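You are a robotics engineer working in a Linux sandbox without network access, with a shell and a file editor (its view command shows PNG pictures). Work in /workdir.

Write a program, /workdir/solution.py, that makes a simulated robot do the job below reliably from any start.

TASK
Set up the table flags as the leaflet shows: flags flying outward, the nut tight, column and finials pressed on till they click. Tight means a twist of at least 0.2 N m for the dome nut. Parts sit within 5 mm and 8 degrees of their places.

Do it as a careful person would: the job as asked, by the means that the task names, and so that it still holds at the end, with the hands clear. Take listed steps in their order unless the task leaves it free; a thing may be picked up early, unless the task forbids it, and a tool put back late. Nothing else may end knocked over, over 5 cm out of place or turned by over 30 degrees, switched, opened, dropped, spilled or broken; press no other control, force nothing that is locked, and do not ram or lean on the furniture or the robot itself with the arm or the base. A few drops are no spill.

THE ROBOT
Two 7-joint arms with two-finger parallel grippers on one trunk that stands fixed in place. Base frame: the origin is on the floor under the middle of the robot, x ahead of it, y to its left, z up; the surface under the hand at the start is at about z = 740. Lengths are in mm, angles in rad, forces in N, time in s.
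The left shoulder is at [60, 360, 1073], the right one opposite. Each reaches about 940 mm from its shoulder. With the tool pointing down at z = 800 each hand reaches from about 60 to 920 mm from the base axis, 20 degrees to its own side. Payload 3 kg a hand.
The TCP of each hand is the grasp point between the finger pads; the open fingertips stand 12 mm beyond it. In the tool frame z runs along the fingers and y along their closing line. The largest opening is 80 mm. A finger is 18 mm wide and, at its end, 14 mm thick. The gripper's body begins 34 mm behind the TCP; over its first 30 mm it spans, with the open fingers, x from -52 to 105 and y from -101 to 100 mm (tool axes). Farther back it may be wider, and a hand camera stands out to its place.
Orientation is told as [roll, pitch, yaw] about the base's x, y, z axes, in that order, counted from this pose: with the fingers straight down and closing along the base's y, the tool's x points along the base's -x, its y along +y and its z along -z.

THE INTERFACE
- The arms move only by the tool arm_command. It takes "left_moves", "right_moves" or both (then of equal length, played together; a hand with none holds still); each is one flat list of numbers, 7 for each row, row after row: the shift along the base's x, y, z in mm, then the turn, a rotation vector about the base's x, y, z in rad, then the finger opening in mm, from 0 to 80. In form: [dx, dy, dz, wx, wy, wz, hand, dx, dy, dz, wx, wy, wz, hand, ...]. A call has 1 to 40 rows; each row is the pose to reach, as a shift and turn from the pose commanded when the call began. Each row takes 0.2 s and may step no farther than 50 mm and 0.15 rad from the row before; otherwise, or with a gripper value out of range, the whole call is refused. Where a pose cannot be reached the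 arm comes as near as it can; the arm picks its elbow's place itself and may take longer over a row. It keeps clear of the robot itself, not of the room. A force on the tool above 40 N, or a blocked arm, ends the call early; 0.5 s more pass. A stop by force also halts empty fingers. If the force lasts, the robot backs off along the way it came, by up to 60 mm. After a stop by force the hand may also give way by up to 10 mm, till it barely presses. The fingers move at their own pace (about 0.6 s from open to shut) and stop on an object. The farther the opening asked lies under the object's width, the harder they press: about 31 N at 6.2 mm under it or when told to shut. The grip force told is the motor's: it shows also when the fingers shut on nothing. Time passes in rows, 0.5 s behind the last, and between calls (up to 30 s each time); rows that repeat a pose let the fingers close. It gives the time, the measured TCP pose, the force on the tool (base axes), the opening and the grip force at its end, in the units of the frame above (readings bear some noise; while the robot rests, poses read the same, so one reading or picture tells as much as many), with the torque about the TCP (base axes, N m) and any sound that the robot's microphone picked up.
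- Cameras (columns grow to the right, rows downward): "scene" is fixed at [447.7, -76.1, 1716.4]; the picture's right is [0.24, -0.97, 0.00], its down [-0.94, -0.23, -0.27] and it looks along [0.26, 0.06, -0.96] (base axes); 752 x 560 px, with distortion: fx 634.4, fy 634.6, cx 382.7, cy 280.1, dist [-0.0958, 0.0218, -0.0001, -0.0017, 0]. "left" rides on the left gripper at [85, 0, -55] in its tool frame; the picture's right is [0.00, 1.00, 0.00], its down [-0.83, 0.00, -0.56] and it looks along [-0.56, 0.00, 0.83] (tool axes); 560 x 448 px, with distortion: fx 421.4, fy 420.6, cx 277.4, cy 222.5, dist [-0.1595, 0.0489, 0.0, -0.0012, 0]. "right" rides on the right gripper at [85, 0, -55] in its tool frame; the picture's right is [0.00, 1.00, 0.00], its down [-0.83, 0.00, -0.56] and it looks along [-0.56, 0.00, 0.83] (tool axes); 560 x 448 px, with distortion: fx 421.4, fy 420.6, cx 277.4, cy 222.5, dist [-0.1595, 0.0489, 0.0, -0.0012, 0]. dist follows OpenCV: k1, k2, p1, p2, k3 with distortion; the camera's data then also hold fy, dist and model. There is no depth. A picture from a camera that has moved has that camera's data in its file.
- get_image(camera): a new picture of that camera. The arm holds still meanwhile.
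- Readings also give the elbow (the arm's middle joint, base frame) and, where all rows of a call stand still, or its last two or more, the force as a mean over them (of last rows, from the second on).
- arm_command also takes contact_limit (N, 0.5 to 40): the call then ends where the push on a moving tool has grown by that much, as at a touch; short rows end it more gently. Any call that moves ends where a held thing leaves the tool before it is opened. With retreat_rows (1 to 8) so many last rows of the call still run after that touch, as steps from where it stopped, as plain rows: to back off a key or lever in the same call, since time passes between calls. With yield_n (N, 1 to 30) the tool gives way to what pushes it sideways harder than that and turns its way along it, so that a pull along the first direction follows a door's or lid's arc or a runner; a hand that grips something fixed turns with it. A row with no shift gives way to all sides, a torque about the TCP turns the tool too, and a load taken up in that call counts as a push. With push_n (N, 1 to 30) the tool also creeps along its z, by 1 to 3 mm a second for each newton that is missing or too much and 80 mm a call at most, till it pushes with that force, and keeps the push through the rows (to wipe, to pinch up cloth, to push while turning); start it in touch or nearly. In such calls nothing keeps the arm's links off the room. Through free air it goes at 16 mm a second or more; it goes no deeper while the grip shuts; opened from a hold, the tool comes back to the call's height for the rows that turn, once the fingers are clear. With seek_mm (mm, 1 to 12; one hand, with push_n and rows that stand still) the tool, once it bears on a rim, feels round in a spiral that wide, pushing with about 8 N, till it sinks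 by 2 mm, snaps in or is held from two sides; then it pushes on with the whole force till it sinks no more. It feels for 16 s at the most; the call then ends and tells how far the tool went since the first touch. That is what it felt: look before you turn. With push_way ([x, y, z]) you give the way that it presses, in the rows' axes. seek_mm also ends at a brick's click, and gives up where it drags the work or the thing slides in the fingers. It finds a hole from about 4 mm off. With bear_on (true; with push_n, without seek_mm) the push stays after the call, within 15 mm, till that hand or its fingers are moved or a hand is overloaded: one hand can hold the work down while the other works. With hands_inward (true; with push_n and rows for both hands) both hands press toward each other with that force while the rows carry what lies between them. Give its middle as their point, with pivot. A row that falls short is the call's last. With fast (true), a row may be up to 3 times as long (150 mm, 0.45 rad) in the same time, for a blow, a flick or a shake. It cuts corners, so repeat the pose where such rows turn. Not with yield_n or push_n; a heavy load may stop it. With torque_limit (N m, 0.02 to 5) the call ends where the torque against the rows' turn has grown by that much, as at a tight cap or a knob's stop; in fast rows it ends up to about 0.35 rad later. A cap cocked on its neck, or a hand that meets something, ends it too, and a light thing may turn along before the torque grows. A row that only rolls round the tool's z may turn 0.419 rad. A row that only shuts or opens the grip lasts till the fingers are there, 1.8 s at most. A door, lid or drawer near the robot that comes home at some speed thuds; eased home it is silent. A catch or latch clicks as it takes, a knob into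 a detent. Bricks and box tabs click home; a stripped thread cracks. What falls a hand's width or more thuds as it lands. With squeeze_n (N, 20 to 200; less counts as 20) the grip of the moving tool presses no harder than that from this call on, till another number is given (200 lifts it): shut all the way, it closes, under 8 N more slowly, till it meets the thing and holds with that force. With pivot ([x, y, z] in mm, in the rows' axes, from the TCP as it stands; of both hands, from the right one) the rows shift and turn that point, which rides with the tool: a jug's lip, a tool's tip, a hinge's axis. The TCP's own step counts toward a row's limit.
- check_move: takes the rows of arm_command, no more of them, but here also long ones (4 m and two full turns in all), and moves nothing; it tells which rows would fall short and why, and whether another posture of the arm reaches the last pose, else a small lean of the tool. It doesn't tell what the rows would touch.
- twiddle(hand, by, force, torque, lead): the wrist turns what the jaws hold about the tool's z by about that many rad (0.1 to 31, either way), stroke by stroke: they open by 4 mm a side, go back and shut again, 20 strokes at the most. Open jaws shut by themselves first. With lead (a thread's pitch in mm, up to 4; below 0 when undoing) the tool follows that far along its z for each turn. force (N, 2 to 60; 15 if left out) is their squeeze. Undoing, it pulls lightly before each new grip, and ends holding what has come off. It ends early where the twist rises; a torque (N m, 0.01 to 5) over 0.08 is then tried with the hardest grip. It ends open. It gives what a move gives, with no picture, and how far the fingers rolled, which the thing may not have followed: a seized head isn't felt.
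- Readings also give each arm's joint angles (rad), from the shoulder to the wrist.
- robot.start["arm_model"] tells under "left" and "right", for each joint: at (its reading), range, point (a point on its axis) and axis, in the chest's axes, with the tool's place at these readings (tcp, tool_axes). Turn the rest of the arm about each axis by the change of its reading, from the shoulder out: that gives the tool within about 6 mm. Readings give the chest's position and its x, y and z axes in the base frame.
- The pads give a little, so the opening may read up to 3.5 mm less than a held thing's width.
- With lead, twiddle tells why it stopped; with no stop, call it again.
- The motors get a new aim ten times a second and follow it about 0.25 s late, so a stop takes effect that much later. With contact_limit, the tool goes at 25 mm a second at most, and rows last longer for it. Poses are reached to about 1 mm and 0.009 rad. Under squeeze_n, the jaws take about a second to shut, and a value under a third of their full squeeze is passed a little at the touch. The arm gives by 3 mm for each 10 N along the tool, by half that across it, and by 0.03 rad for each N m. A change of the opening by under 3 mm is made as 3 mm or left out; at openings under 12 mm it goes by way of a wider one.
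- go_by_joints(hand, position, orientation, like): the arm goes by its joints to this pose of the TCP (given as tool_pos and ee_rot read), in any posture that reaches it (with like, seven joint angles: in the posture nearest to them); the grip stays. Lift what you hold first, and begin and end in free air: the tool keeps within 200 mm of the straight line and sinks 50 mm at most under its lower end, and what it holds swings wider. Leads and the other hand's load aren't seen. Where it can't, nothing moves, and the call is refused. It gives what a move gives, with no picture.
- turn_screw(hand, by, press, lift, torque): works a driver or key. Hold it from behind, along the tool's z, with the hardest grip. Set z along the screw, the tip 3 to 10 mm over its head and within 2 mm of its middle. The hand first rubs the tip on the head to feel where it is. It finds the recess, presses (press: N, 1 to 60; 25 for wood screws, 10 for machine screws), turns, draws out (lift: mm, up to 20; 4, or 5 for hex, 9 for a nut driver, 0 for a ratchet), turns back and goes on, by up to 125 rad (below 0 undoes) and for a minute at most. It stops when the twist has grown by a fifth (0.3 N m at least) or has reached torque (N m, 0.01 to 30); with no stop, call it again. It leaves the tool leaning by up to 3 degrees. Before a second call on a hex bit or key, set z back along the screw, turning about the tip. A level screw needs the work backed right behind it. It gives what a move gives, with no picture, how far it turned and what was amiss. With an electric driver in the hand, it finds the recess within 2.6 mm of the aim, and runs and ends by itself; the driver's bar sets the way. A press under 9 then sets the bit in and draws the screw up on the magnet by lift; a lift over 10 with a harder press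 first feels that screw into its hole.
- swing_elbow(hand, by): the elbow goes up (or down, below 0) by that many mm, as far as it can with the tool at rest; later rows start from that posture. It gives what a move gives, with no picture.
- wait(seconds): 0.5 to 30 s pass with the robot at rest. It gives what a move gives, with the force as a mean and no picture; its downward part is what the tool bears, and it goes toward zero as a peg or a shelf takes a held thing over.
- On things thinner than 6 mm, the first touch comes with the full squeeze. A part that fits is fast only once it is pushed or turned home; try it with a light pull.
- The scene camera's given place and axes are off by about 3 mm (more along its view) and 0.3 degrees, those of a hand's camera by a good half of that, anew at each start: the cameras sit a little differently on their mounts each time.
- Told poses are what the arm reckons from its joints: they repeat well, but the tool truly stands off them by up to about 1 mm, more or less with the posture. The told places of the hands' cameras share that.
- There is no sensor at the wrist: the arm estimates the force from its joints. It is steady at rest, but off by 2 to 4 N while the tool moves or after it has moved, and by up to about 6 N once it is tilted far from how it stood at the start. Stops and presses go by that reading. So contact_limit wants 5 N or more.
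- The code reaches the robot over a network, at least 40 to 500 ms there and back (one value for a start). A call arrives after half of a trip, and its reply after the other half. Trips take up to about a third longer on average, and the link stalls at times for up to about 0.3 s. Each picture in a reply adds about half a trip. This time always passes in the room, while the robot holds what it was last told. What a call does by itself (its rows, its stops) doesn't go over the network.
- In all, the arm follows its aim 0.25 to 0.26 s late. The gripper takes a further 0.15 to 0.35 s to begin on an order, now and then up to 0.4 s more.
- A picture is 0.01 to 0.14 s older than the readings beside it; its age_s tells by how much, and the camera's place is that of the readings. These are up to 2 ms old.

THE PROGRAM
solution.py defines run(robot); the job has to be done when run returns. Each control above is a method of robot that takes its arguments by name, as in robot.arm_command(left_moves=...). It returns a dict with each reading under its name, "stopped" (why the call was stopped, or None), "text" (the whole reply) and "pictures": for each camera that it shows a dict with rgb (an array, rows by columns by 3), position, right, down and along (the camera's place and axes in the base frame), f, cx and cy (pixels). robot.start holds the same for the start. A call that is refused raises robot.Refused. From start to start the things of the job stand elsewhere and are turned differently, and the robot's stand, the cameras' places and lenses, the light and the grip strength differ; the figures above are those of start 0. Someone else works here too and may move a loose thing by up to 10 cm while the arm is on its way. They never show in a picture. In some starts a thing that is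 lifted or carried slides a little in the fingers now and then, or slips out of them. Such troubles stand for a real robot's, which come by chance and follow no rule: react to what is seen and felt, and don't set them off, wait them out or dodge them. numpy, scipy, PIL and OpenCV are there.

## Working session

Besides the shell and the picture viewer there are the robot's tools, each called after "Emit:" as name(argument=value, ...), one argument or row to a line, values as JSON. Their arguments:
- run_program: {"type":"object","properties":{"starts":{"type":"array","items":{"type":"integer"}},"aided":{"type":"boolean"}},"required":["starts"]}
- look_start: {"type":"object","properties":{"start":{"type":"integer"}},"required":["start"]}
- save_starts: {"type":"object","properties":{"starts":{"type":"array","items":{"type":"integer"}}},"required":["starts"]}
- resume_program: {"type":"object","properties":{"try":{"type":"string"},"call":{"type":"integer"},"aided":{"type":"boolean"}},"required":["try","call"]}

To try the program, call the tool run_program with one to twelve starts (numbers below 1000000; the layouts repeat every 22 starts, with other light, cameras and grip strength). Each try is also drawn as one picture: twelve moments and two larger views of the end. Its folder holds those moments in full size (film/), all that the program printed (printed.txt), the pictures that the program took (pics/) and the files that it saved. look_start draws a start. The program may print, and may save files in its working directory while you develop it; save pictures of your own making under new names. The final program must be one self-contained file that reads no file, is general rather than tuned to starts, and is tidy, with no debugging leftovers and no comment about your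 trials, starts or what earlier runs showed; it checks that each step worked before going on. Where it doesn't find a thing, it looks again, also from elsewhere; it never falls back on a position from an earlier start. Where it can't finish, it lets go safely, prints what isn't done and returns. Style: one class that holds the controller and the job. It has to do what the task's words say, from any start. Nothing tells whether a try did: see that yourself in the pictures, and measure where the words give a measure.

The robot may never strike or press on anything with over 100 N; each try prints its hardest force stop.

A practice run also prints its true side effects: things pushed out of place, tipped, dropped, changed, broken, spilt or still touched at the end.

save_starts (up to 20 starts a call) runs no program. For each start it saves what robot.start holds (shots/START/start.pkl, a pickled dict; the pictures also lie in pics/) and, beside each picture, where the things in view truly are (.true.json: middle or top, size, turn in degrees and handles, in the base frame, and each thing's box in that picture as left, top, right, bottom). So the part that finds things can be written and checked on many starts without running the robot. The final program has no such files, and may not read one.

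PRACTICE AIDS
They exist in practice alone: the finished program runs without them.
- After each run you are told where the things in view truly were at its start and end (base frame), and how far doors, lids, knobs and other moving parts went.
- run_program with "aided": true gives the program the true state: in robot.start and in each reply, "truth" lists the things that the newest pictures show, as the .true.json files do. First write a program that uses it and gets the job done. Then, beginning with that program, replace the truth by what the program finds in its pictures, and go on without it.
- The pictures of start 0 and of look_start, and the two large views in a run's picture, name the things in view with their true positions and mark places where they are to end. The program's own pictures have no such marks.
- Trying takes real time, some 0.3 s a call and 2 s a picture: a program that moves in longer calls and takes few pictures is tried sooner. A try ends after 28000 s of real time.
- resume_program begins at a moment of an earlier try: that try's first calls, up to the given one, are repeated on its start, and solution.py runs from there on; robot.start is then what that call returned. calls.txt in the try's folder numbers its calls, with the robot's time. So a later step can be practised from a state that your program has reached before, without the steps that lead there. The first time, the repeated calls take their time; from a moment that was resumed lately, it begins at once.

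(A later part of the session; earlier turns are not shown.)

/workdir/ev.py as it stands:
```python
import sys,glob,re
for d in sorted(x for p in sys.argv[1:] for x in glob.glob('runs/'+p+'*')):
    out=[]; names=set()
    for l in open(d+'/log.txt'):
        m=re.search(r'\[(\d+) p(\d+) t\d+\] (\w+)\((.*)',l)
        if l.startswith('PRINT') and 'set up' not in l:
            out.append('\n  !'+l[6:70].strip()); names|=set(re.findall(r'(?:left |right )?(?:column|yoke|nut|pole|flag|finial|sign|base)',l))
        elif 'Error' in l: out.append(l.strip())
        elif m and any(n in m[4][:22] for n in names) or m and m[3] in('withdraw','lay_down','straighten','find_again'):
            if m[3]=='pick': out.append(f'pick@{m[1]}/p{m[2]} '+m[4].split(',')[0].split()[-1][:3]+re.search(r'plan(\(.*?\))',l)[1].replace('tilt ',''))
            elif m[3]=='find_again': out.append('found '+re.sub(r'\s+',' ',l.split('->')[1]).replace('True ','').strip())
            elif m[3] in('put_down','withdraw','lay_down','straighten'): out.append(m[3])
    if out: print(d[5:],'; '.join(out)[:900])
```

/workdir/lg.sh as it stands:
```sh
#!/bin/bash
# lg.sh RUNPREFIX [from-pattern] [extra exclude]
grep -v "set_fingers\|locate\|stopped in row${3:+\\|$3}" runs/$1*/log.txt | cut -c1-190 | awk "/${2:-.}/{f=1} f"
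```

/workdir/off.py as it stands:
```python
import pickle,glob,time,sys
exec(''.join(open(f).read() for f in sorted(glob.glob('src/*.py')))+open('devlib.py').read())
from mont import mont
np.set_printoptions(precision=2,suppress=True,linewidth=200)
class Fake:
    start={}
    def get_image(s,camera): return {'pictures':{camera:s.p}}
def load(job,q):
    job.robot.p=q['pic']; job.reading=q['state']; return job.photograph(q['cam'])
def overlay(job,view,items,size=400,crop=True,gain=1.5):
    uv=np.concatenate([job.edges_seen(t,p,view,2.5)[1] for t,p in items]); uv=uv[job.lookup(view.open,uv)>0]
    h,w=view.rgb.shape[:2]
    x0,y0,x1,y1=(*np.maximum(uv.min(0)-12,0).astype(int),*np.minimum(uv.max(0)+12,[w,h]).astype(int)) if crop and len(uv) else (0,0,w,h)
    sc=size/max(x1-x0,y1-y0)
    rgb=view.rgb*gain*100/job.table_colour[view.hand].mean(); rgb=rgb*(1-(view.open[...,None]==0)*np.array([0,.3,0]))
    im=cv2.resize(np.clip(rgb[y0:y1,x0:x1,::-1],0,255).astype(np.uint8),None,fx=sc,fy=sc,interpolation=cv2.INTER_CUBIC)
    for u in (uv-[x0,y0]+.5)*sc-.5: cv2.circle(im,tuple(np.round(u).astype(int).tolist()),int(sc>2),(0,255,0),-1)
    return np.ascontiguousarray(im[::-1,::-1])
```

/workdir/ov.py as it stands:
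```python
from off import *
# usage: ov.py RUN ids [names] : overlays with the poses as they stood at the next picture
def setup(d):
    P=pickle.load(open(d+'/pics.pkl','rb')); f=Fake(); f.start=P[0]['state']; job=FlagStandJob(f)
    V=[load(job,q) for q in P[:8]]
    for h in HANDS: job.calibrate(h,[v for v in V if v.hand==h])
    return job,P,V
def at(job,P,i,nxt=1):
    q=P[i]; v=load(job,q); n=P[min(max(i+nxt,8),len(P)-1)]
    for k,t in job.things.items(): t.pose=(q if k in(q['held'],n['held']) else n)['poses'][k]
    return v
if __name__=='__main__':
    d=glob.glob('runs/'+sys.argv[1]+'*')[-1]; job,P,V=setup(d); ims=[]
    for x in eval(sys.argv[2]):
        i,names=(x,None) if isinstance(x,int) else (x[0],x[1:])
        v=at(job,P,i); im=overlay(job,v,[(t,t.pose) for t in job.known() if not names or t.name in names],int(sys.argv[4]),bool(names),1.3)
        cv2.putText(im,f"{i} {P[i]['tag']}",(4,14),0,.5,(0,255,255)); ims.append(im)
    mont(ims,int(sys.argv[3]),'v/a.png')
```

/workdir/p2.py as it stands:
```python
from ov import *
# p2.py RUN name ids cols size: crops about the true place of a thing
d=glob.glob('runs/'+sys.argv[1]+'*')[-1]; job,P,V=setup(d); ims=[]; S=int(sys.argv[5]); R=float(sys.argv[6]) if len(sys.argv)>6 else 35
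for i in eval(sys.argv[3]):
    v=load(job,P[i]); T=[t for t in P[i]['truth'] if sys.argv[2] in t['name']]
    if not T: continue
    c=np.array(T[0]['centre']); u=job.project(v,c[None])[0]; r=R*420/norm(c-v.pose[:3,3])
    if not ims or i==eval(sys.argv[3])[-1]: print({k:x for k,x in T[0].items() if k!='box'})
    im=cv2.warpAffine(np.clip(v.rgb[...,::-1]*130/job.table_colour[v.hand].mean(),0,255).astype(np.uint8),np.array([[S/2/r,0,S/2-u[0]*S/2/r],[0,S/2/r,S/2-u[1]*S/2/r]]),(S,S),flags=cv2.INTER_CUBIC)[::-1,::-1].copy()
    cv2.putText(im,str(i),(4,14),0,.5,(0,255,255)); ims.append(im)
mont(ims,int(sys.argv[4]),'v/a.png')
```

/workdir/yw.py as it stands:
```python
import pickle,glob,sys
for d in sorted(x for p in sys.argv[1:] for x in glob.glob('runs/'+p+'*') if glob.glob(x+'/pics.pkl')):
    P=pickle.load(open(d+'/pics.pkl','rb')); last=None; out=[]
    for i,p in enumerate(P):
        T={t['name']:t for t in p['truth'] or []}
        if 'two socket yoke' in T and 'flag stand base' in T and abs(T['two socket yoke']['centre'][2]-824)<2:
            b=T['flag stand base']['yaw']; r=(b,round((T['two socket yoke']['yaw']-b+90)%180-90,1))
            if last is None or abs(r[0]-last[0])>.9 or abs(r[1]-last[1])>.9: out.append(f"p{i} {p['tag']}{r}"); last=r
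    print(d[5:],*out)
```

Emit:
run_program(
  starts=[112,116,6,20,21,115,118,18],
  aided=true,
)

```text
start 112: the program ran to its end; ended at 2547 s after 838 calls; force stops 1, the hardest at 40 N; side effects: flag tip1 on the floor; picture: runs/032_start112/film.png
truly, at the start (base frame, mm): flag stand base middle [774.0, -83.0, 756.0], turned 19.0 degrees; two socket yoke middle [622.0, -8.0, 760.0], turned -95.0 degrees; flag pole middle [836.0, 132.0, 847.0], turned -51.0 degrees; blue flag middle [761.0, 138.0, 789.0], turned 129.0 degrees; flag pole middle [826.0, -284.0, 847.0], turned -110.0 degrees; red flag middle [759.0, -310.0, 789.0], turned -110.0 degrees; welcome sign middle [727.0, 105.0, 770.0], turned -51.0 degrees; square column middle [606.0, 107.0, 773.0], turned 114.0 degrees; dome nut middle [635.0, -332.0, 750.0], turned -26.0 degrees; spear finial middle [581.0, -41.0, 755.0], turned -129.0 degrees; spear finial middle [585.0, -172.0, 755.0], turned -164.0 degrees; flag holder middle [767.0, 138.0, 763.0], turned -51.0 degrees; flag holder middle [765.0, -307.0, 763.0], turned -110.0 degrees
truly, at the end (base frame, mm): flag stand base middle [694.0, -87.0, 756.0], turned -122.0 degrees; two socket yoke middle [704.0, -94.0, 824.0], turned -126.0 degrees; flag pole middle [742.0, -40.0, 902.0], turned -52.0 degrees; blue flag middle [767.0, 17.0, 931.0], turned 69.0 degrees; flag pole middle [665.0, -146.0, 902.0], turned -110.0 degrees; red flag middle [624.0, -194.0, 930.0], turned -131.0 degrees; welcome sign middle [727.0, 105.0, 770.0], turned -51.0 degrees; square column middle [704.0, -94.0, 791.0], turned 147.0 degrees; dome nut middle [704.0, -94.0, 825.0], turned 4.0 degrees; spear finial middle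 [755.0, -23.0, 998.0], turned -145.0 degrees; spear finial middle [206.0, -119.0, 7.0], turned 40.0 degrees
the column slipped out of the fingers
the right finial slipped out of the fingers
the right finial is not to be seen
the right finial is not where it was
the right finial is not to be seen
the right finial is not to be seen
the right finial is not where it was
the right finial is not to be seen
the right arm has no free way
the right finial is not where it was
the right finial is not to be seen
Not done: the right finial is not fitted, the sign is not fitted, the left flag does not fly outward, the right flag does not fly outward

start 116: the program ran to its end; ended at 1822 s after 623 calls; force stops 0; side effects: none; picture: runs/032_start116/film.png
truly, at the start (base frame, mm): flag stand base middle [756.0, 25.0, 756.0], turned -98.0 degrees; two socket yoke middle [613.0, 41.0, 760.0], turned -44.0 degrees; flag pole middle [779.0, 203.0, 847.0], turned -108.0 degrees; blue flag middle [744.0, 269.0, 789.0], turned 72.0 degrees; flag pole middle [699.0, -145.0, 847.0], turned -104.0 degrees; red flag middle [635.0, -178.0, 789.0], turned -104.0 degrees; welcome sign middle [698.0, 279.0, 770.0], turned -108.0 degrees; square column middle [545.0, 246.0, 773.0], turned 83.0 degrees; dome nut middle [594.0, 186.0, 750.0], turned -64.0 degrees; spear finial middle [596.0, 119.0, 755.0], turned 41.0 degrees; spear finial middle [585.0, 239.0, 755.0], turned -171.0 degrees; flag holder middle [641.0, -175.0, 763.0], turned -104.0 degrees
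truly, at the end (base frame, mm): flag stand base middle [730.0, 25.0, 756.0], turned -91.0 degrees; two socket yoke middle [742.0, 25.0, 824.0], turned -92.0 degrees; flag pole middle [744.0, 90.0, 902.0], turned -107.0 degrees; blue flag middle [734.0, 152.0, 931.0], turned 101.0 degrees; flag pole middle [741.0, -41.0, 902.0], turned -92.0 degrees; red flag middle [733.0, -103.0, 930.0], turned -98.0 degrees; welcome sign middle [698.0, 279.0, 770.0], turned -108.0 degrees; square column middle [742.0, 25.0, 791.0], turned 179.0 degrees; dome nut middle [742.0, 25.0, 825.0], turned -88.0 degrees; spear finial middle [596.0, 119.0, 755.0], turned 41.0 degrees; spear finial middle [661.0, -90.0, 747.0], turned 111.0 degrees
the column slipped out of the fingers
the left finial slipped out of the fingers
the hand touched something on its way to the left finial
the hand touched something on its way to the left finial
the hand touched something on its way to the left finial
the hand touched something on its way to the left finial
the hand touched something on its way to the left finial
Not done: the left finial is not fitted, the right finial is not fitted, the sign is not fitted, the left flag does not fly outward, the right flag does not fly outward

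start 6: the program ran to its end; ended at 1283 s after 546 calls; force stops 1, the hardest at 40 N; side effects: none; picture: runs/032_start6/film.png
truly, at the start (base frame, mm): flag stand base middle [756.0, 25.0, 756.0], turned -98.0 degrees; two socket yoke middle [613.0, 41.0, 760.0], turned -44.0 degrees; flag pole middle [779.0, 203.0, 847.0], turned -108.0 degrees; blue flag middle [744.0, 269.0, 789.0], turned 72.0 degrees; flag pole middle [699.0, -145.0, 847.0], turned -104.0 degrees; red flag middle [635.0, -178.0, 789.0], turned -104.0 degrees; welcome sign middle [698.0, 279.0, 770.0], turned -108.0 degrees; square column middle [545.0, 246.0, 773.0], turned 83.0 degrees; dome nut middle [594.0, 186.0, 750.0], turned -64.0 degrees; spear finial middle [596.0, 119.0, 755.0], turned 41.0 degrees; spear finial middle [585.0, 239.0, 755.0], turned -171.0 degrees; flag holder middle [641.0, -175.0, 763.0], turned -104.0 degrees; grooved post middle [775.0, 581.0, 834.0], turned -90.0 degrees; thumb nut middle [655.0, 580.0, 748.0], turned 180.0 degrees; flag holder middle [747.0, 263.0, 763.0], turned -108.0 degrees; grooved post middle [775.0, 646.0, 834.0], turned -90.0 degrees
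truly, at the end (base frame, mm): flag stand base middle [729.0, 25.0, 756.0], turned -91.0 degrees; two socket yoke middle [741.0, 24.0, 824.0], turned -91.0 degrees; flag pole middle [742.0, 90.0, 902.0], turned -107.0 degrees; blue flag middle [745.0, 153.0, 930.0], turned 87.0 degrees; flag pole middle [740.0, -41.0, 902.0], turned -91.0 degrees; red flag middle [740.0, -104.0, 930.0], turned -89.0 degrees; welcome sign middle [695.0, 26.0, 776.0], turned -91.0 degrees; square column middle [741.0, 25.0, 791.0], turned 89.0 degrees; dome nut middle [741.0, 25.0, 825.0], turned -144.0 degrees; spear finial middle [740.0, -63.0, 998.0], turned 59.0 degrees; spear finial middle [742.0, 112.0, 998.0], turned -158.0 degrees
the yoke slipped out of the fingers
the left finial slipped out of the fingers
the hand touched something on its way to the left finial
The table flags are set up.

start 20: the program ran to its end; ended at 1173 s after 505 calls; force stops 0; side effects: none; picture: runs/032_start20/film.png
truly, at the start (base frame, mm): flag stand base middle [723.0, -62.0, 756.0], turned 141.0 degrees; two socket yoke middle [560.0, 122.0, 760.0], turned -142.0 degrees; flag pole middle [759.0, 130.0, 847.0], turned -97.0 degrees; blue flag middle [712.0, 188.0, 789.0], turned 83.0 degrees; flag pole middle [856.0, -212.0, 847.0], turned -71.0 degrees; red flag middle [820.0, -275.0, 789.0], turned -71.0 degrees; welcome sign middle [664.0, 189.0, 770.0], turned -97.0 degrees; square column middle [591.0, -277.0, 773.0], turned 68.0 degrees; dome nut middle [545.0, -214.0, 750.0], turned 106.0 degrees; spear finial middle [897.0, -60.0, 755.0], turned 12.0 degrees; spear finial middle [553.0, 24.0, 755.0], turned 53.0 degrees; flag holder middle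 [716.0, 183.0, 763.0], turned -97.0 degrees; thumb nut middle [655.0, 480.0, 748.0], turned 180.0 degrees; grooved post middle [775.0, 481.0, 834.0], turned -90.0 degrees; flag holder middle [823.0, -269.0, 763.0], turned -71.0 degrees
truly, at the end (base frame, mm): flag stand base middle [689.0, -66.0, 756.0], turned -78.0 degrees; two socket yoke middle [701.0, -63.0, 824.0], turned -77.0 degrees; flag pole middle [686.0, 1.0, 902.0], turned -108.0 degrees; blue flag middle [674.0, 62.0, 930.0], turned 101.0 degrees; flag pole middle [716.0, -127.0, 902.0], turned -92.0 degrees; red flag middle [729.0, -188.0, 930.0], turned -79.0 degrees; welcome sign middle [656.0, -74.0, 776.0], turned -78.0 degrees; square column middle [701.0, -63.0, 791.0], turned 102.0 degrees; dome nut middle [701.0, -63.0, 825.0], turned 166.0 degrees; spear finial middle [722.0, -148.0, 998.0], turned 44.0 degrees; spear finial middle [682.0, 22.0, 998.0], turned 33.0 degrees
the right finial slipped out of the fingers
The table flags are set up.

start 21: the program ran to its end; ended at 1375 s after 573 calls; force stops 0; side effects: none; picture: runs/032_start21/film.png
truly, at the start (base frame, mm): flag stand base middle [706.0, 55.0, 756.0], turned -91.0 degrees; two socket yoke middle [833.0, 133.0, 760.0], turned -60.0 degrees; flag pole middle [678.0, 209.0, 847.0], turned -117.0 degrees; blue flag middle [653.0, 280.0, 789.0], turned 63.0 degrees; flag pole middle [697.0, -149.0, 847.0], turned -99.0 degrees; red flag middle [636.0, -187.0, 789.0], turned -99.0 degrees; welcome sign middle [609.0, 297.0, 770.0], turned -117.0 degrees; square column middle [544.0, -29.0, 773.0], turned 99.0 degrees; dome nut middle [852.0, 20.0, 750.0], turned 118.0 degrees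; spear finial middle [535.0, 98.0, 755.0], turned 161.0 degrees; spear finial middle [530.0, -104.0, 755.0], turned 26.0 degrees; flag holder middle [641.0, -183.0, 763.0], turned -99.0 degrees; flag holder middle [655.0, 273.0, 763.0], turned -117.0 degrees
truly, at the end (base frame, mm): flag stand base middle [691.0, 24.0, 756.0], turned -93.0 degrees; two socket yoke middle [703.0, 24.0, 824.0], turned -93.0 degrees; flag pole middle [708.0, 89.0, 902.0], turned -123.0 degrees; blue flag middle [714.0, 151.0, 930.0], turned 84.0 degrees; flag pole middle [700.0, -42.0, 902.0], turned -93.0 degrees; red flag middle [696.0, -104.0, 930.0], turned -93.0 degrees; welcome sign middle [657.0, 26.0, 776.0], turned -94.0 degrees; square column middle [703.0, 23.0, 791.0], turned 87.0 degrees; dome nut middle [703.0, 23.0, 825.0], turned 111.0 degrees; spear finial middle [709.0, 111.0, 998.0], turned 134.0 degrees; spear finial middle [698.0, -64.0, 998.0], turned 122.0 degrees; flag holder middle [655.0, 273.0, 763.0], turned -117.0 degrees
the column slipped out of the fingers
the right finial slipped out of the fingers
The table flags are set up.

start 115: the program ran to its end; ended at 1633 s after 629 calls; force stops 0; side effects: none; picture: runs/032_start115/film.png
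truly, at the start (base frame, mm): flag stand base middle [776.0, -31.0, 756.0], turned -180.0 degrees; two socket yoke middle [590.0, 121.0, 760.0], turned 112.0 degrees; flag pole middle [798.0, 145.0, 847.0], turned -87.0 degrees; blue flag middle [741.0, 194.0, 789.0], turned 93.0 degrees; flag pole middle [797.0, -208.0, 847.0], turned -77.0 degrees; red flag middle [755.0, -267.0, 789.0], turned -77.0 degrees; welcome sign middle [694.0, 187.0, 770.0], turned -87.0 degrees; square column middle [893.0, 91.0, 773.0], turned 139.0 degrees; dome nut middle [603.0, -136.0, 750.0], turned 81.0 degrees; spear finial middle [899.0, 149.0, 755.0], turned 69.0 degrees; spear finial middle [541.0, -108.0, 755.0], turned 7.0 degrees; flag holder middle [746.0, 190.0, 763.0], turned -87.0 degrees; flag holder middle [759.0, -261.0, 763.0], turned -77.0 degrees; grooved post middle [775.0, 481.0, 834.0], turned -90.0 degrees
truly, at the end (base frame, mm): flag stand base middle [691.0, -54.0, 756.0], turned -75.0 degrees; two socket yoke middle [702.0, -51.0, 824.0], turned 105.0 degrees; flag pole middle [686.0, 12.0, 902.0], turned -76.0 degrees; blue flag middle [672.0, 73.0, 930.0], turned 103.0 degrees; flag pole middle [719.0, -114.0, 902.0], turned -75.0 degrees; red flag middle [735.0, -175.0, 930.0], turned -75.0 degrees; welcome sign middle [658.0, -63.0, 776.0], turned -75.0 degrees; square column middle [703.0, -51.0, 791.0], turned -75.0 degrees; dome nut middle [703.0, -51.0, 825.0], turned 147.0 degrees; spear finial middle [680.0, 34.0, 998.0], turned 54.0 degrees; spear finial middle [725.0, -136.0, 998.0], turned 70.0 degrees
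the column slipped out of the fingers
the base is not where it was
the left finial slipped out of the fingers
The table flags are set up.

start 118: the program ran to its end; ended at 839 s after 248 calls; force stops 0; side effects: flag column on the floor; picture: runs/032_start118/film.png
truly, at the start (base frame, mm): flag stand base middle [739.0, -9.0, 756.0], turned 163.0 degrees; two socket yoke middle [599.0, 182.0, 760.0], turned -13.0 degrees; flag pole middle [801.0, 168.0, 847.0], turned -102.0 degrees; blue flag middle [758.0, 230.0, 789.0], turned 78.0 degrees; flag pole middle [706.0, -183.0, 847.0], turned -52.0 degrees; red flag middle [692.0, -254.0, 789.0], turned -52.0 degrees; welcome sign middle [711.0, 235.0, 770.0], turned -102.0 degrees; square column middle [826.0, 105.0, 773.0], turned 125.0 degrees; dome nut middle [540.0, 7.0, 750.0], turned 148.0 degrees; spear finial middle [570.0, 121.0, 755.0], turned 75.0 degrees; spear finial middle [644.0, -118.0, 755.0], turned 49.0 degrees; flag holder middle [693.0, -247.0, 763.0], turned -52.0 degrees; flag holder middle [762.0, 224.0, 763.0], turned -102.0 degrees; thumb nut middle [655.0, 530.0, 748.0], turned 180.0 degrees; grooved post middle [775.0, 531.0, 834.0], turned -90.0 degrees
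truly, at the end (base frame, mm): flag stand base middle [691.0, -10.0, 756.0], turned -105.0 degrees; two socket yoke middle [599.0, 182.0, 760.0], turned -13.0 degrees; flag pole middle [801.0, 168.0, 847.0], turned -102.0 degrees; blue flag middle [758.0, 230.0, 789.0], turned 78.0 degrees; flag pole middle [706.0, -183.0, 847.0], turned -52.0 degrees; red flag middle [692.0, -254.0, 789.0], turned -52.0 degrees; welcome sign middle [711.0, 235.0, 770.0], turned -102.0 degrees; dome nut middle [540.0, 7.0, 750.0], turned 148.0 degrees; spear finial middle [570.0, 121.0, 755.0], turned 75.0 degrees; spear finial middle [571.0, -73.0, 755.0], turned 104.0 degrees
the column slipped out of the fingers
no hand can move the column
no hand can move the column
no hand can move the column
no hand can move the column
no hand can move the column
Not done: the column is not fitted, the yoke is not fitted, the nut is not fitted, the left pole is not fitted, the right pole is not fitted, the left flag is not fitted, the right flag is not fitted, the left finial is not fitted, the right finial is not fitted, the sign is not fitted, the nut is not tight

start 18: the program ran to its end; ended at 1266 s after 531 calls; force stops 0; side effects: none; picture: runs/032_start18/film.png
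truly, at the start (base frame, mm): flag stand base middle [730.0, 26.0, 756.0], turned -99.0 degrees; two socket yoke middle [592.0, 186.0, 760.0], turned 122.0 degrees; flag pole middle [806.0, 204.0, 847.0], turned -76.0 degrees; blue flag middle [740.0, 241.0, 789.0], turned 104.0 degrees; flag pole middle [763.0, -136.0, 847.0], turned -83.0 degrees; red flag middle [715.0, -189.0, 789.0], turned -83.0 degrees; welcome sign middle [696.0, 225.0, 770.0], turned -76.0 degrees; square column middle [597.0, -241.0, 773.0], turned -116.0 degrees; dome nut middle [583.0, 88.0, 750.0], turned -145.0 degrees; spear finial middle [885.0, 31.0, 755.0], turned 134.0 degrees; spear finial middle [640.0, 73.0, 755.0], turned -20.0 degrees; flag holder middle [746.0, 238.0, 763.0], turned -76.0 degrees; flag holder middle [719.0, -184.0, 763.0], turned -83.0 degrees
truly, at the end (base frame, mm): flag stand base middle [710.0, 29.0, 756.0], turned -120.0 degrees; two socket yoke middle [721.0, 23.0, 824.0], turned -120.0 degrees; flag pole middle [754.0, 80.0, 902.0], turned -73.0 degrees; blue flag middle [786.0, 134.0, 930.0], turned 59.0 degrees; flag pole middle [688.0, -34.0, 902.0], turned -74.0 degrees; red flag middle [657.0, -88.0, 930.0], turned -119.0 degrees; welcome sign middle [682.0, 47.0, 776.0], turned -120.0 degrees; square column middle [721.0, 23.0, 791.0], turned -30.0 degrees; dome nut middle [721.0, 23.0, 825.0], turned -98.0 degrees; spear finial middle [677.0, -52.0, 998.0], turned -110.0 degrees; spear finial middle [765.0, 99.0, 998.0], turned -61.0 degrees
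the yoke slipped out of the fingers
the left finial slipped out of the fingers
The table flags are set up.
```

```bash
cd /workdir && python3 ev.py 032 | cut -c1-420; python3 yw.py 032; grep -h "^DROP " runs/032_start118/log.txt runs/032_start112/log.txt; for s in 112 6; do grep -h -B5 -A3 "force on the tool\|40 N\|above 40" runs/032_start$s/log.txt | cut -c1-210 | head -12; done
```

```text
032_start112 
  !the column slipped out of the fingers; found 92.3s column s=0.72 err [-0.3 0.6 -0.2] 33.4; pick@91/p23 col(right,11.6,90); put_down; pick@110/p26 col(right,0.4,90); pick@119/p28 col(left,10.3,0); withdraw; straighten; straighten; 
  !the right finial slipped out of the fingers; found False 20.7s; 
  !the right finial is not to be seen; found 14.1s; pick@565/p107 fin(left,31.7,60); 
  !the right finial is not where it was; found False 22.8s; 
  !the right finial is not to be seen; found False 23.3s; 
  !the right finial is not to be seen; found 17.3s; pick@677/p138 fin(left,33.4,20); 
  !the right finial is not where it was; found False 26.8s; 
  !the right finial is not to be seen; found 16.5s; pick@752/p159 fin(right,35.6,60); 
  !the right arm has no free way; found 18.8s; pick@795/p169 fin(left,33.5,60); 
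  !the right finial is not where it was; found False 36.5s; 
  !the right fi
032_start115 
  !the column slipped out of the fingers; found 68.6s column s=0.55 err [-0.8 0.2 -0. ] -0.4; pick@81/p20 col(left,38.9,25); put_down; 
  !the base is not where it was; pick@137/p32 bas(right,16.0,10); put_down; pick@152/p35 col(left,3.3,0); 
  !the left finial slipped out of the fingers; found 25.4s left finial s=0.85 err [-0.4 0.8 0.3] -0.0; pick@401/p71 fin(left,27.1,23); put_down; pick@494/p92 fin(left,3.5,0); straighten; straighten
032_start116 
  !the column slipped out of the fingers; found 72.8s column s=0.53 err [ 0.7 0. -0. ] -0.0; found 37.8s left finial s=0.86 err [-0.3 -0.1 0.3] 0.4; pick@97/p25 col(left,5.9,0); 
  !the left finial slipped out of the fingers; found 55.4s left finial s=0.73 err [ 0.6 0.5 -0.4] 0.0; pick@389/p77 fin(right,29.0,90); 
  !the hand touched something on its way to the left finial; found 42.3s left finial s=0.74 err [ 0.4 0.5 -0.4] 0.3; pick@442/p89 fin(right,29.3,90); 
  !the hand touched something on its way to the left finial; found 46.1s left finial s=0.73 err [ 0.5 0.4 -0.4] 0.3; pick@495/p101 fin(right,29.7,90); 
  !the hand touched something on its way to the left finial; found 50.9s left finial s=0.71 err [ 0.5 0.5 -0.4] 0.3; pick@549/p113 fin(right,29.2,90); 
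  !the hand touched something on its way to the left finial; found 47.3s left finial s=0.73 err [ 0.6 0.5 -0.4] 0.2; pick@604/p1
032_start118 
  !the column slipped out of the fingers; found 93.3s; 
  !no hand can move the column; 
  !no hand can move the column; found 57.3s; 
  !no hand can move the column; 
  !no hand can move the column; found 62.4s; 
  !no hand can move the column; 
  !Not done: the column is not fitted, the yoke is not fitted, the
032_start18 
  !the yoke slipped out of the fingers; found 47.3s yoke s=1.01 err [-0.3 1. 0.3] -0.3; pick@149/p31 yok(left,10.4,0); 
  !the left finial slipped out of the fingers; found 37.2s left finial s=0.70 err [ 0.7 1.4 -1.2] 0.0; pick@402/p78 fin(left,8.0,0); straighten; straighten
032_start20 
  !the right finial slipped out of the fingers; found 60.3s right finial s=0.65 err [ 1.1 1.7 -0.4] 0.1; pick@87/p23 fin(right,9.0,100); put_down; pick@103/p26 fin(right,0.2,90); pick@112/p28 fin(left,10.6,0); withdraw; put_down; pick@405/p76 fin(right,4.5,0); straighten; straighten
032_start21 
  !the column slipped out of the fingers; found 76.6s column s=0.61 err [-0. -1.1 -0. ] 0.1; pick@136/p29 col(left,0.8,0); 
  !the right finial slipped out of the fingers; found 33.7s right finial s=0.79 err [ 0.1 -0.4 0.3] 0.2; pick@471/p86 fin(right,9.2,0); straighten; straighten
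032_start6 
  !the yoke slipped out of the fingers; found 54.9s yoke s=1.00 err [-0.4 -0.7 0.3] -0.4; pick@125/p28 yok(left,6.7,0); 
  !the left finial slipped out of the fingers; found 59.2s left finial s=0.73 err [ 0.1 0.1 -0.4] 0.3; pick@373/p75 fin(right,10.2,90); put_down; pick@389/p78 fin(left,0.2,90); pick@400/p80 fin(right,37.5,30); 
  !the hand touched something on its way to the left finial; pick@411/p82 fin(right,40.7,30); withdraw; straighten; straighten
032_start112 p37 let_go (-120.0, 0.0) p42 views_of (-122.0, -4.0) p45 tighten (-122.0, -3.0) p47 views_of (-123.0, -4.0) p50 tighten (-122.0, -4.0)
032_start115 p46 let_go (-75.0, 0.0)
032_start116 p34 let_go (-90.0, 0.0) p39 views_of (-91.0, -1.0)
032_start118
032_start18 p35 let_go (-120.0, 0.0)
032_start20 p40 let_go (-75.0, 0.0) p45 views_of (-78.0, 1.0)
032_start21 p38 let_go (-90.0, 0.0) p43 views_of (-93.0, 0.0)
032_start6 p32 let_go (-90.0, 0.0) p37 views_of (-91.0, 0.0)
DROP column [698.6 -53.6 870.3]
DROP right finial [ 448.6 -183.7  877.7]
    [30 p10 t102] refresh(base, [rec,rec]) -> True  base s=0.53 err [-0.2  0.1 -0. ] 0.2
    [30 p10 t102] feel(right, [769.8 -71.6 771.5]/-71, 10, 4) -> False  [-1.0, -0.3, -1.7] 0.06 26.5 0.0 [769.8 -70.7 771.2]
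    [31 p10 t105] set_fingers(right, 0) -> None  [-1.9, -0.4, -1.9] 0.01 9.9 26.5 [769.8 -71.1 771.1]
    [32 p10 t107] feel(right, [769.8 -71.1 780.1]/-71, 20, 3) -> False  [-1.2, 0.5, -9.9] -0.17 9.9 25.9 [770.1 -71.3 780.3]
[33 p10 t108] put_down(right, base, [690.  -83.6 740. ]/-120, 804.00)
   ! 37 ["stopped in row 11 (right hand): the force on the tool changed by as much as was asked; the commanded pose now lies on the row's line, as far along as the tool got"]
    [36 p10 t120] feel(right, [700.8 -89.8 763.1]/150, 10, 1.50) -> True  [-0.9, -0.1, -6.2] -0.01 9.9 25.8 [700.8 -89.8 771.3]
[37 p10 t124] let_go(right, 26, [701.  -89.8 816.3]/150)
    [37 p10 t124] set_fingers(right, 26) -> None  [-1.8, 0.0, -0.2] 0.1 25.8 0.1 [700.8 -89.8 771.4]
--
    [100 p25 t341] refresh(column, [rec,rec]) -> True  column s=0.58 err [-0.6  0.9 -0.2] 6.2
    [100 p25 t341] feel(right, [709.8 -15.7 772.8]/-107, 10, 4) -> False  [0.1, 1.0, -0.3] 0.31 33.5 0.1 [709.6 -15.1 773.2]
    [35 p10 t108] refresh(base, [rec,rec]) -> True  base s=0.60 err [-0.1 -0.3 -0. ] -0.2
    [35 p10 t108] feel(left, [766.8  23.1 773. ]/172, 10, 4) -> False  [-0.9, -0.6, 0.7] 0.27 25.6 0.0 [767.3  22.8 772.9]
    [36 p10 t111] set_fingers(left, 0) -> None  [-2.2, 0.5, 1.9] 0.13 9.9 42.0 [767.2  22.9 772.8]
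    [37 p10 t112] feel(left, [767.2  22.9 781.8]/172, 20, 3) -> False  [-1.1, 1.5, -8.2] -0.02 9.9 42.1 [767.1  23.3 781.9]
[38 p10 t114] put_down(left, base, [730.   24.1 740. ]/-90, 804.00)
   ! 40 ["stopped in row 11 (left hand): the force on the tool changed by as much as was asked; the commanded pose now lies on the row's line, as far along as the tool got"]
    [39 p10 t115] feel(left, [741.4  24.1 764.8]/180, 10, 1.50) -> True  [-0.4, 1.1, -3.8] 0.28 9.9 41.4 [741.4  24.1 772.6]
[40 p10 t118] let_go(left, 26, [733.7  24.1 817. ]/180)
    [40 p10 t118] set_fingers(left, 26) -> None  [-1.3, -0.5, 1.4] 0.18 25.9 0.0 [741.4  24.1 772.7]
--
    [59 p15 t148] feel(left, [742.6  24.5 816.8]/180, 9) -> False  [-0.5, 1.4, -0.6] 0.14 19.5 41.9 [743.   24.3 816.5]
    [60 p15 t155] feel(left, [742.6  24.5 813.8]/180, 9) -> False  [-0.4, 0.8, -0.6] 0.17 19.5 42.1 [742.2  23.9 813.9]
```

```bash
cd /workdir && for s in 112 6; do grep -h "^   ! " runs/032_start$s/log.txt | grep -v "as much as was asked\|torque\|snap" | cut -c1-200; done; echo; grep -h "^ *\[\(39[5-9]\|40[0-9]\|41[0-8]\) " runs/032_start6/log.txt | cut -c1-170; echo;  grep -h "^ *\[\(389\|39[0-9]\|40[0-2]\) " runs/032_start116/log.txt | cut -c1-170 | head; echo; ./lg.sh 032_start118 | sed -n 6,16p; grep -h -A6 "straighten(yoke" runs/032_start112/log.txt | cut -c1-170 | head -8
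```

```text
   ! 263 ['stopped in row 1 (right hand): the force on the tool passed its limit at 40 N (the readings are from after the stop); the commanded pose is now the measured one']
   ! 416 ['left hand out of reach, approached as far as the arm can: row 4 (row 4: the arm is stretched; short by 2.0 mm and 0.052 rad)']
   ! 417 ['left hand out of reach, approached as far as the arm can: row 3 (row 3: the arm is stretched; short by 2.0 mm and 0.052 rad)']
   ! 418 ['left hand out of reach, approached as far as the arm can: row 3 (row 3: the arm is stretched; short by 3.0 mm and 0.052 rad)']
   ! 419 ['left hand out of reach, approached as far as the arm can: row 9 (row 9: the arm is stretched; short by 4.0 mm and 0.017 rad)']
   ! 494 ['heard: thud']
   ! 495 ['heard: thud']
   ! 336 ['heard: thud']
   ! 383 ['stopped in row 1 (right hand): the force on the tool passed its limit at 40 N (the readings are from after the stop); the commanded pose is now the measured one']

    [395 p80 t945] refresh(left finial, [rec,rec]) -> True  left finial s=0.60 err [-0.5  0.1 -0.4] -0.0
    [395 p80 t945] feel(left, [600.   27.6 753.4]/135, 10, 4) -> False  [-0.6, 1.5, 0.7] 0.26 26.2 0.1 [599.7  28.1 753.7]
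    [396 p80 t947] set_fingers(left, 0) -> None  [-0.4, 0.9, 0.6] 0.25 12.2 41.8 [599.6  28.1 753.7]
    [397 p80 t948] feel(left, [599.6  28.1 765.7]/135, 20, 3) -> False  [-1.5, 0.3, -1.6] -0.1 12.2 42.0 [600.1  28.2 766. ]
[400 p80 t960] install(left finial)
[400 p80 t960] pick(left finial, plan(right,37.5,tilt 30))
    [400 p80 t960] set_fingers(right, 29) -> None  [0.6, -1.5, 1.2] -0.09 29.1 0.0 [ 379.9 -360.1 1089.8]
    [404 p81 t973] refresh(left finial, [rec]) -> True  left finial s=0.56 err [-1.5 -0.5 -1.5] -0.1
    [404 p81 t973] feel(right, [565.4  -1.1 966.2]/21, 10, 4) -> False  [1.6, -1.1, -1.4] 0.12 29.1 0.0 [565.6  -0.8 966.5]
    [406 p82 t976] refresh(left finial, [rec,rec]) -> True  left finial s=0.43 err [-1.2 -0.9 -1.5] -0.1
    [406 p82 t976] feel(right, [556.3  -4.9 948.9]/22, 10, 4) -> True  [1.0, 2.0, -0.1] 0.13 29.1 0.1 [560.1  -3.7 955.5]
[411 p82 t992] install(left finial)
[411 p82 t992] pick(left finial, plan(right,40.7,tilt 30))
    [411 p82 t992] set_fingers(right, 29) -> None  [1.4, 0.6, 1.4] 0.04 29.1 0.0 [ 379.8 -360.2 1090.5]
    [413 p83 t1000] refresh(left finial, [rec]) -> True  left finial s=0.51 err [-1.   1.5 -1.8] 0.2
    [413 p83 t1000] feel(right, [565.5  -9.  966.9]/-26, 10, 4) -> False  [3.0, -1.7, 0.1] 0.13 29.1 0.1 [565.5  -9.8 966.9]
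    [415 p84 t1006] refresh(left finial, [rec,rec]) -> True  left finial s=0.30 err [-1.2  0.9 -1.9] 0.0
    [415 p84 t1006] feel(right, [556.4  -5.1 949.5]/-23, 10, 4) -> False  [2.4, -0.2, -0.3] 0.34 29.1 0.0 [556.4  -4.6 949.8]
    [416 p84 t1008] set_fingers(right, 0) -> None  [1.9, 1.9, 0.6] 0.38 16.0 42.1 [556.2  -3.3 950.2]
    [417 p84 t1010] set_fingers(left, 27.20) -> None  [-6.4, -3.3, -1.7] 0.58 26.9 0.1 [554.5   0.3 926.6]
[418 p84 t1012] withdraw(left)

[389 p77 t937] hold_out(left finial)
[389 p77 t937] set_aside(left finial)
[389 p77 t937] pick(left finial, plan(right,29.0,tilt 90))
    [391 p77 t977] set_fingers(right, 26) -> None  [-2.2, 0.8, 0.4] -0.02 25.5 0.0 [ 380.5 -361.4 1090.1]
    [398 p78 t996] refresh(left finial, [rec]) -> True  left finial s=0.67 err [ 0.7  1.3 -0.4] 0.2
    [398 p78 t996] feel(right, [679.2 -81.9 773.4]/21, 10, 4) -> False  [-1.3, 1.3, 0.5] 0.12 25.5 0.1 [678.5 -82.1 772.9]
    [400 p79 t997] refresh(left finial, [rec,rec]) -> True  left finial s=0.64 err [ 1.1  1.1 -0.4] 0.5
    [400 p79 t997] feel(right, [679.9 -81.9 753.4]/21, 10, 4) -> True  [-1.1, 1.5, 0.4] 0.05 25.5 0.0 [679.8 -82.1 762.8]
[402 p79 t1000] survey()
[402 p79 t1000] sweep()

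    [25 p8 t57] choose_site() -> [690.  -12.1 740. ]/-105 4.9s
[25 p8 t57] set_aside(column)
[25 p8 t57] pick(column, plan(left,18.9,tilt 18))
    [34 p9 t109] refresh(column, [rec]) -> True  column s=0.44 err [-0.2 -1.5 -0. ] -0.1
    [34 p9 t109] feel(left, [819.6  96.1 828.2]/-130, 10, 4) -> False  [0.8, -0.3, -0.2] 0.09 36.3 0.0 [819.7  96.6 827.4]
    [36 p10 t112] refresh(column, [rec,rec]) -> True  column s=0.44 err [-0.1 -1.3 -0. ] -0.1
    [36 p10 t112] feel(left, [823.5 100.9 809.1]/-130, 10, 4) -> False  [0.0, -0.5, 1.1] 0.06 36.3 0.0 [823.6 100.6 809.8]
    [38 p10 t116] feel(left, [823.7 100.6 821.9]/-130, 20, 3) -> False  [1.4, -0.6, -1.7] 0.01 4.6 39.0 [823.8 100.5 821.5]
[39 p10 t117] put_down(left, column, [600. 255. 740.]/-45)
    [42 p10 t129] feel(left, [596.7 256.9 801.9]/150, 7, 1.50) -> True  [0.3, -1.2, 1.5] 0.14 4.6 39.2 [596.7 257.  810. ]
[43 p10 t132] let_go(left, 36, [585.  264.1 852.8]/150)
[271 p44 t712] straighten(yoke)
    [271 p44 t712] set_fingers(right, 36) -> None  [1.2, 1.6, -1.1] -0.09 35.5 0.0 [673.7 -57.1 956.5]
    [274 p45 t724] refresh(yoke, [rec]) -> True  yoke s=0.67 err [-0.3  0.6 -0.7] -0.4
    [274 p45 t724] feel(right, [ 673.9 -131.   838. ]/-123, 6, 4) -> False  [-0.5, -0.4, 0.3] 0.09 35.5 0.0 [ 674.6 -130.9  837.7]
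    [275 p45 t728] set_fingers(right, 15) -> None  [-1.8, 1.3, 1.6] -0.01 16.8 7.8 [ 673.7 -130.5  837.7]
[276 p45 t730] let_go(right, 36, [ 673.9 -131.   883. ]/-123)
    [276 p45 t730] set_fingers(right, 36) -> None  [-0.2, 1.6, 1.4] -0.15 35.9 0.0 [ 674.3 -131.1  837.6]
--
```

View /workdir/runs/032_start118/film.png

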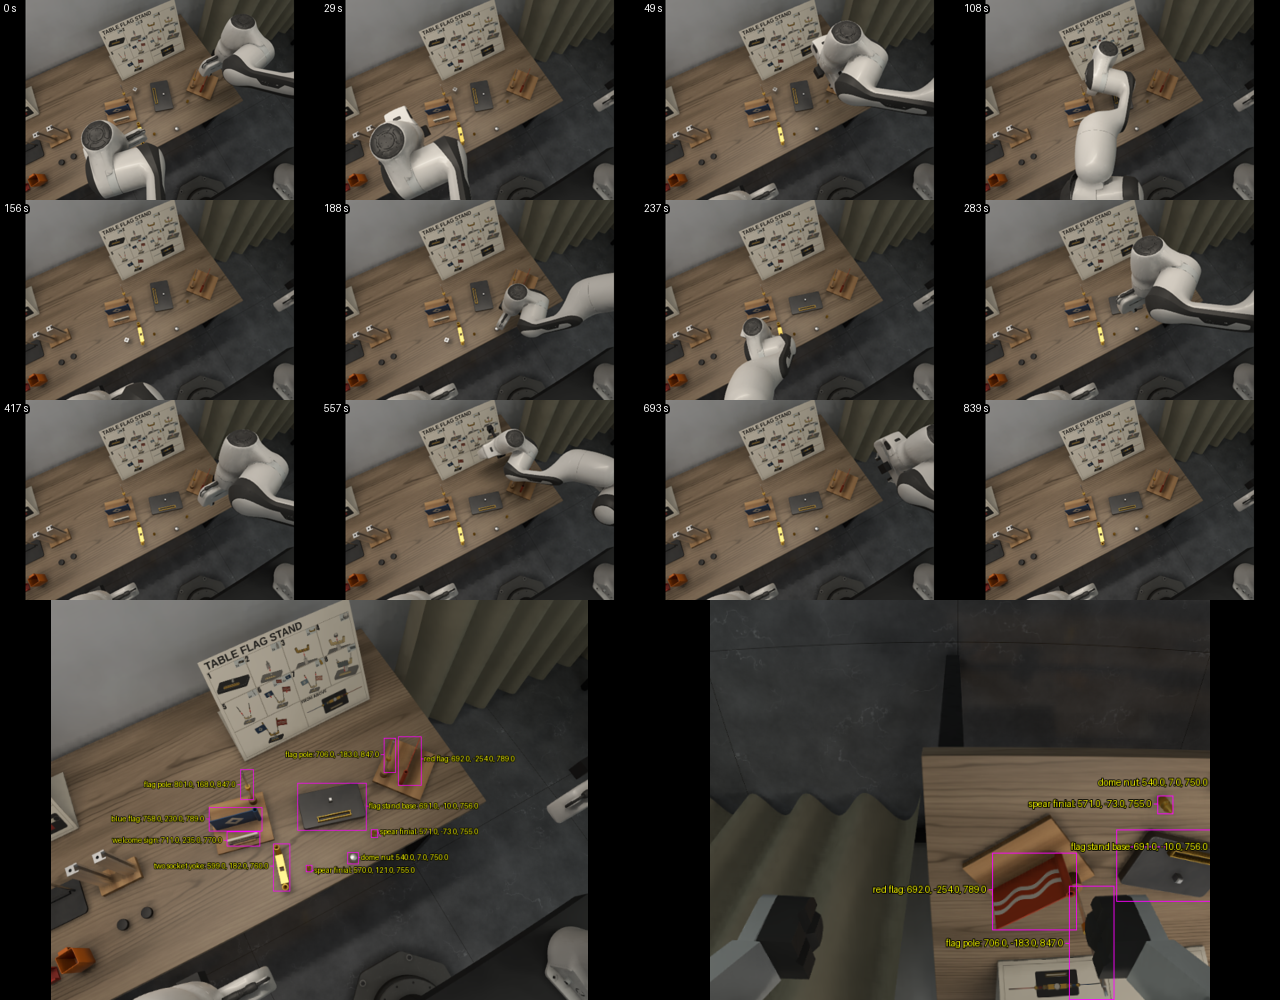

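```bash
cd /workdir && grep -h -B4 -A2 "passed its limit" runs/032_start112/log.txt runs/032_start6/log.txt | cut -c1-170; grep -n "^ *38[1-4]\b" runs/032_start6/calls.txt | cut -c1-200;  grep -h -B5 "PRINT the column slipped" runs/032_start118/log.txt | cut -c1-170; python3 p2.py 032_start6 finial "[73,74,76,77]" 4 280 50 >/dev/null; python3 ov.py 032_start6 "[75,76]" 2 480
```

```text
   ! 259 ['stopped in row 3 (right hand): the torque grew by the amount asked; the commanded pose is now the measured one']
    [258 p42 t688] roll(right, 60, 3, 0.17) -> [6.47,True]  [-0.4, -0.2, 0.6] -0.11 25.3 25.6 [701.6 -90.  827. ]
    [259 p42 t689] set_fingers(right, 33.50) -> None  [-0.7, 0.3, 0.4] -0.12 33.2 0.0 [701.6 -90.  827. ]
    [260 p42 t691] roll(right, -20) -> [-20.28,False]  [-0.6, 1.8, -1.3] -0.25 33.2 0.0 [701.1 -89.2 827.3]
   ! 263 ['stopped in row 1 (right hand): the force on the tool passed its limit at 40 N (the readings are from after the stop); the commanded pose is now the measured on
    [262 p42 t693] set_fingers(right, 0) -> None  [2.0, 1.9, 0.0] -0.09 25.0 26.1 [700.6 -90.1 827.2]
   ! 264 ['stopped in row 5 (right hand): the torque grew by the amount asked; the commanded pose is now the measured one']
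--
    [379 p76 t912] refresh(left finial, [rec]) -> True  left finial s=0.58 err [ 0.8  0.3 -0.4] 0.1
    [379 p76 t912] feel(right, [643.1 -22.6 772.2]/-153, 10, 4) -> False  [0.0, 0.7, 1.9] 0.08 43.8 0.1 [643.4 -22.6 773.4]
    [381 p77 t914] refresh(left finial, [rec,rec]) -> True  left finial s=0.59 err [ 0.7  0.3 -0.4] -0.0
    [381 p77 t914] feel(right, [647.4 -19.9 752.9]/-153, 10, 4) -> False  [-2.4, -1.7, 9.2] -0.08 43.8 0.2 [646.9 -20.6 755.1]
   ! 383 ['stopped in row 1 (right hand): the force on the tool passed its limit at 40 N (the readings are from after the stop); the commanded pose is now the measured on
    [382 p77 t916] set_fingers(right, 0) -> None  [2.3, 1.4, 3.3] 0.06 33.9 0.1 [647.3 -19.7 754.6]
    [383 p77 t917] feel(right, [647.3 -19.7 766.6]/-153, 20, 3) -> False  [1.0, 0.5, 0.6] -0.08 30.1 41.9 [647.6 -19.9 766.2]
381:381 913.8 s get_image
382:382 915.9 s arm_command
383:383 916.8 s arm_command
384:384 918.4 s arm_command
    [89 p19 t232] feel(left, [599.9 255.4 777. ]/135, 10, 4) -> False  [1.5, -1.5, -0.6] 0.15 35.6 0.0 [599.5 255.3 776.5]
    [90 p19 t235] set_fingers(left, 0) -> None  [1.3, -1.6, -0.7] 0.17 19.6 39.1 [599.5 255.3 776.4]
    [91 p19 t236] feel(left, [599.5 255.3 788.4]/135, 20, 3) -> False  [-0.6, -1.2, -1.9] -0.13 19.6 38.5 [599.9 255.5 788.3]
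[92 p19 t237] insert(left, column, [0. 0. 0.]/90)
   ! 93 ['stopped in row 7 (left hand): the held thing left the tool; the commanded pose is now the measured one']
PRINT the column slipped out of the fingers
```

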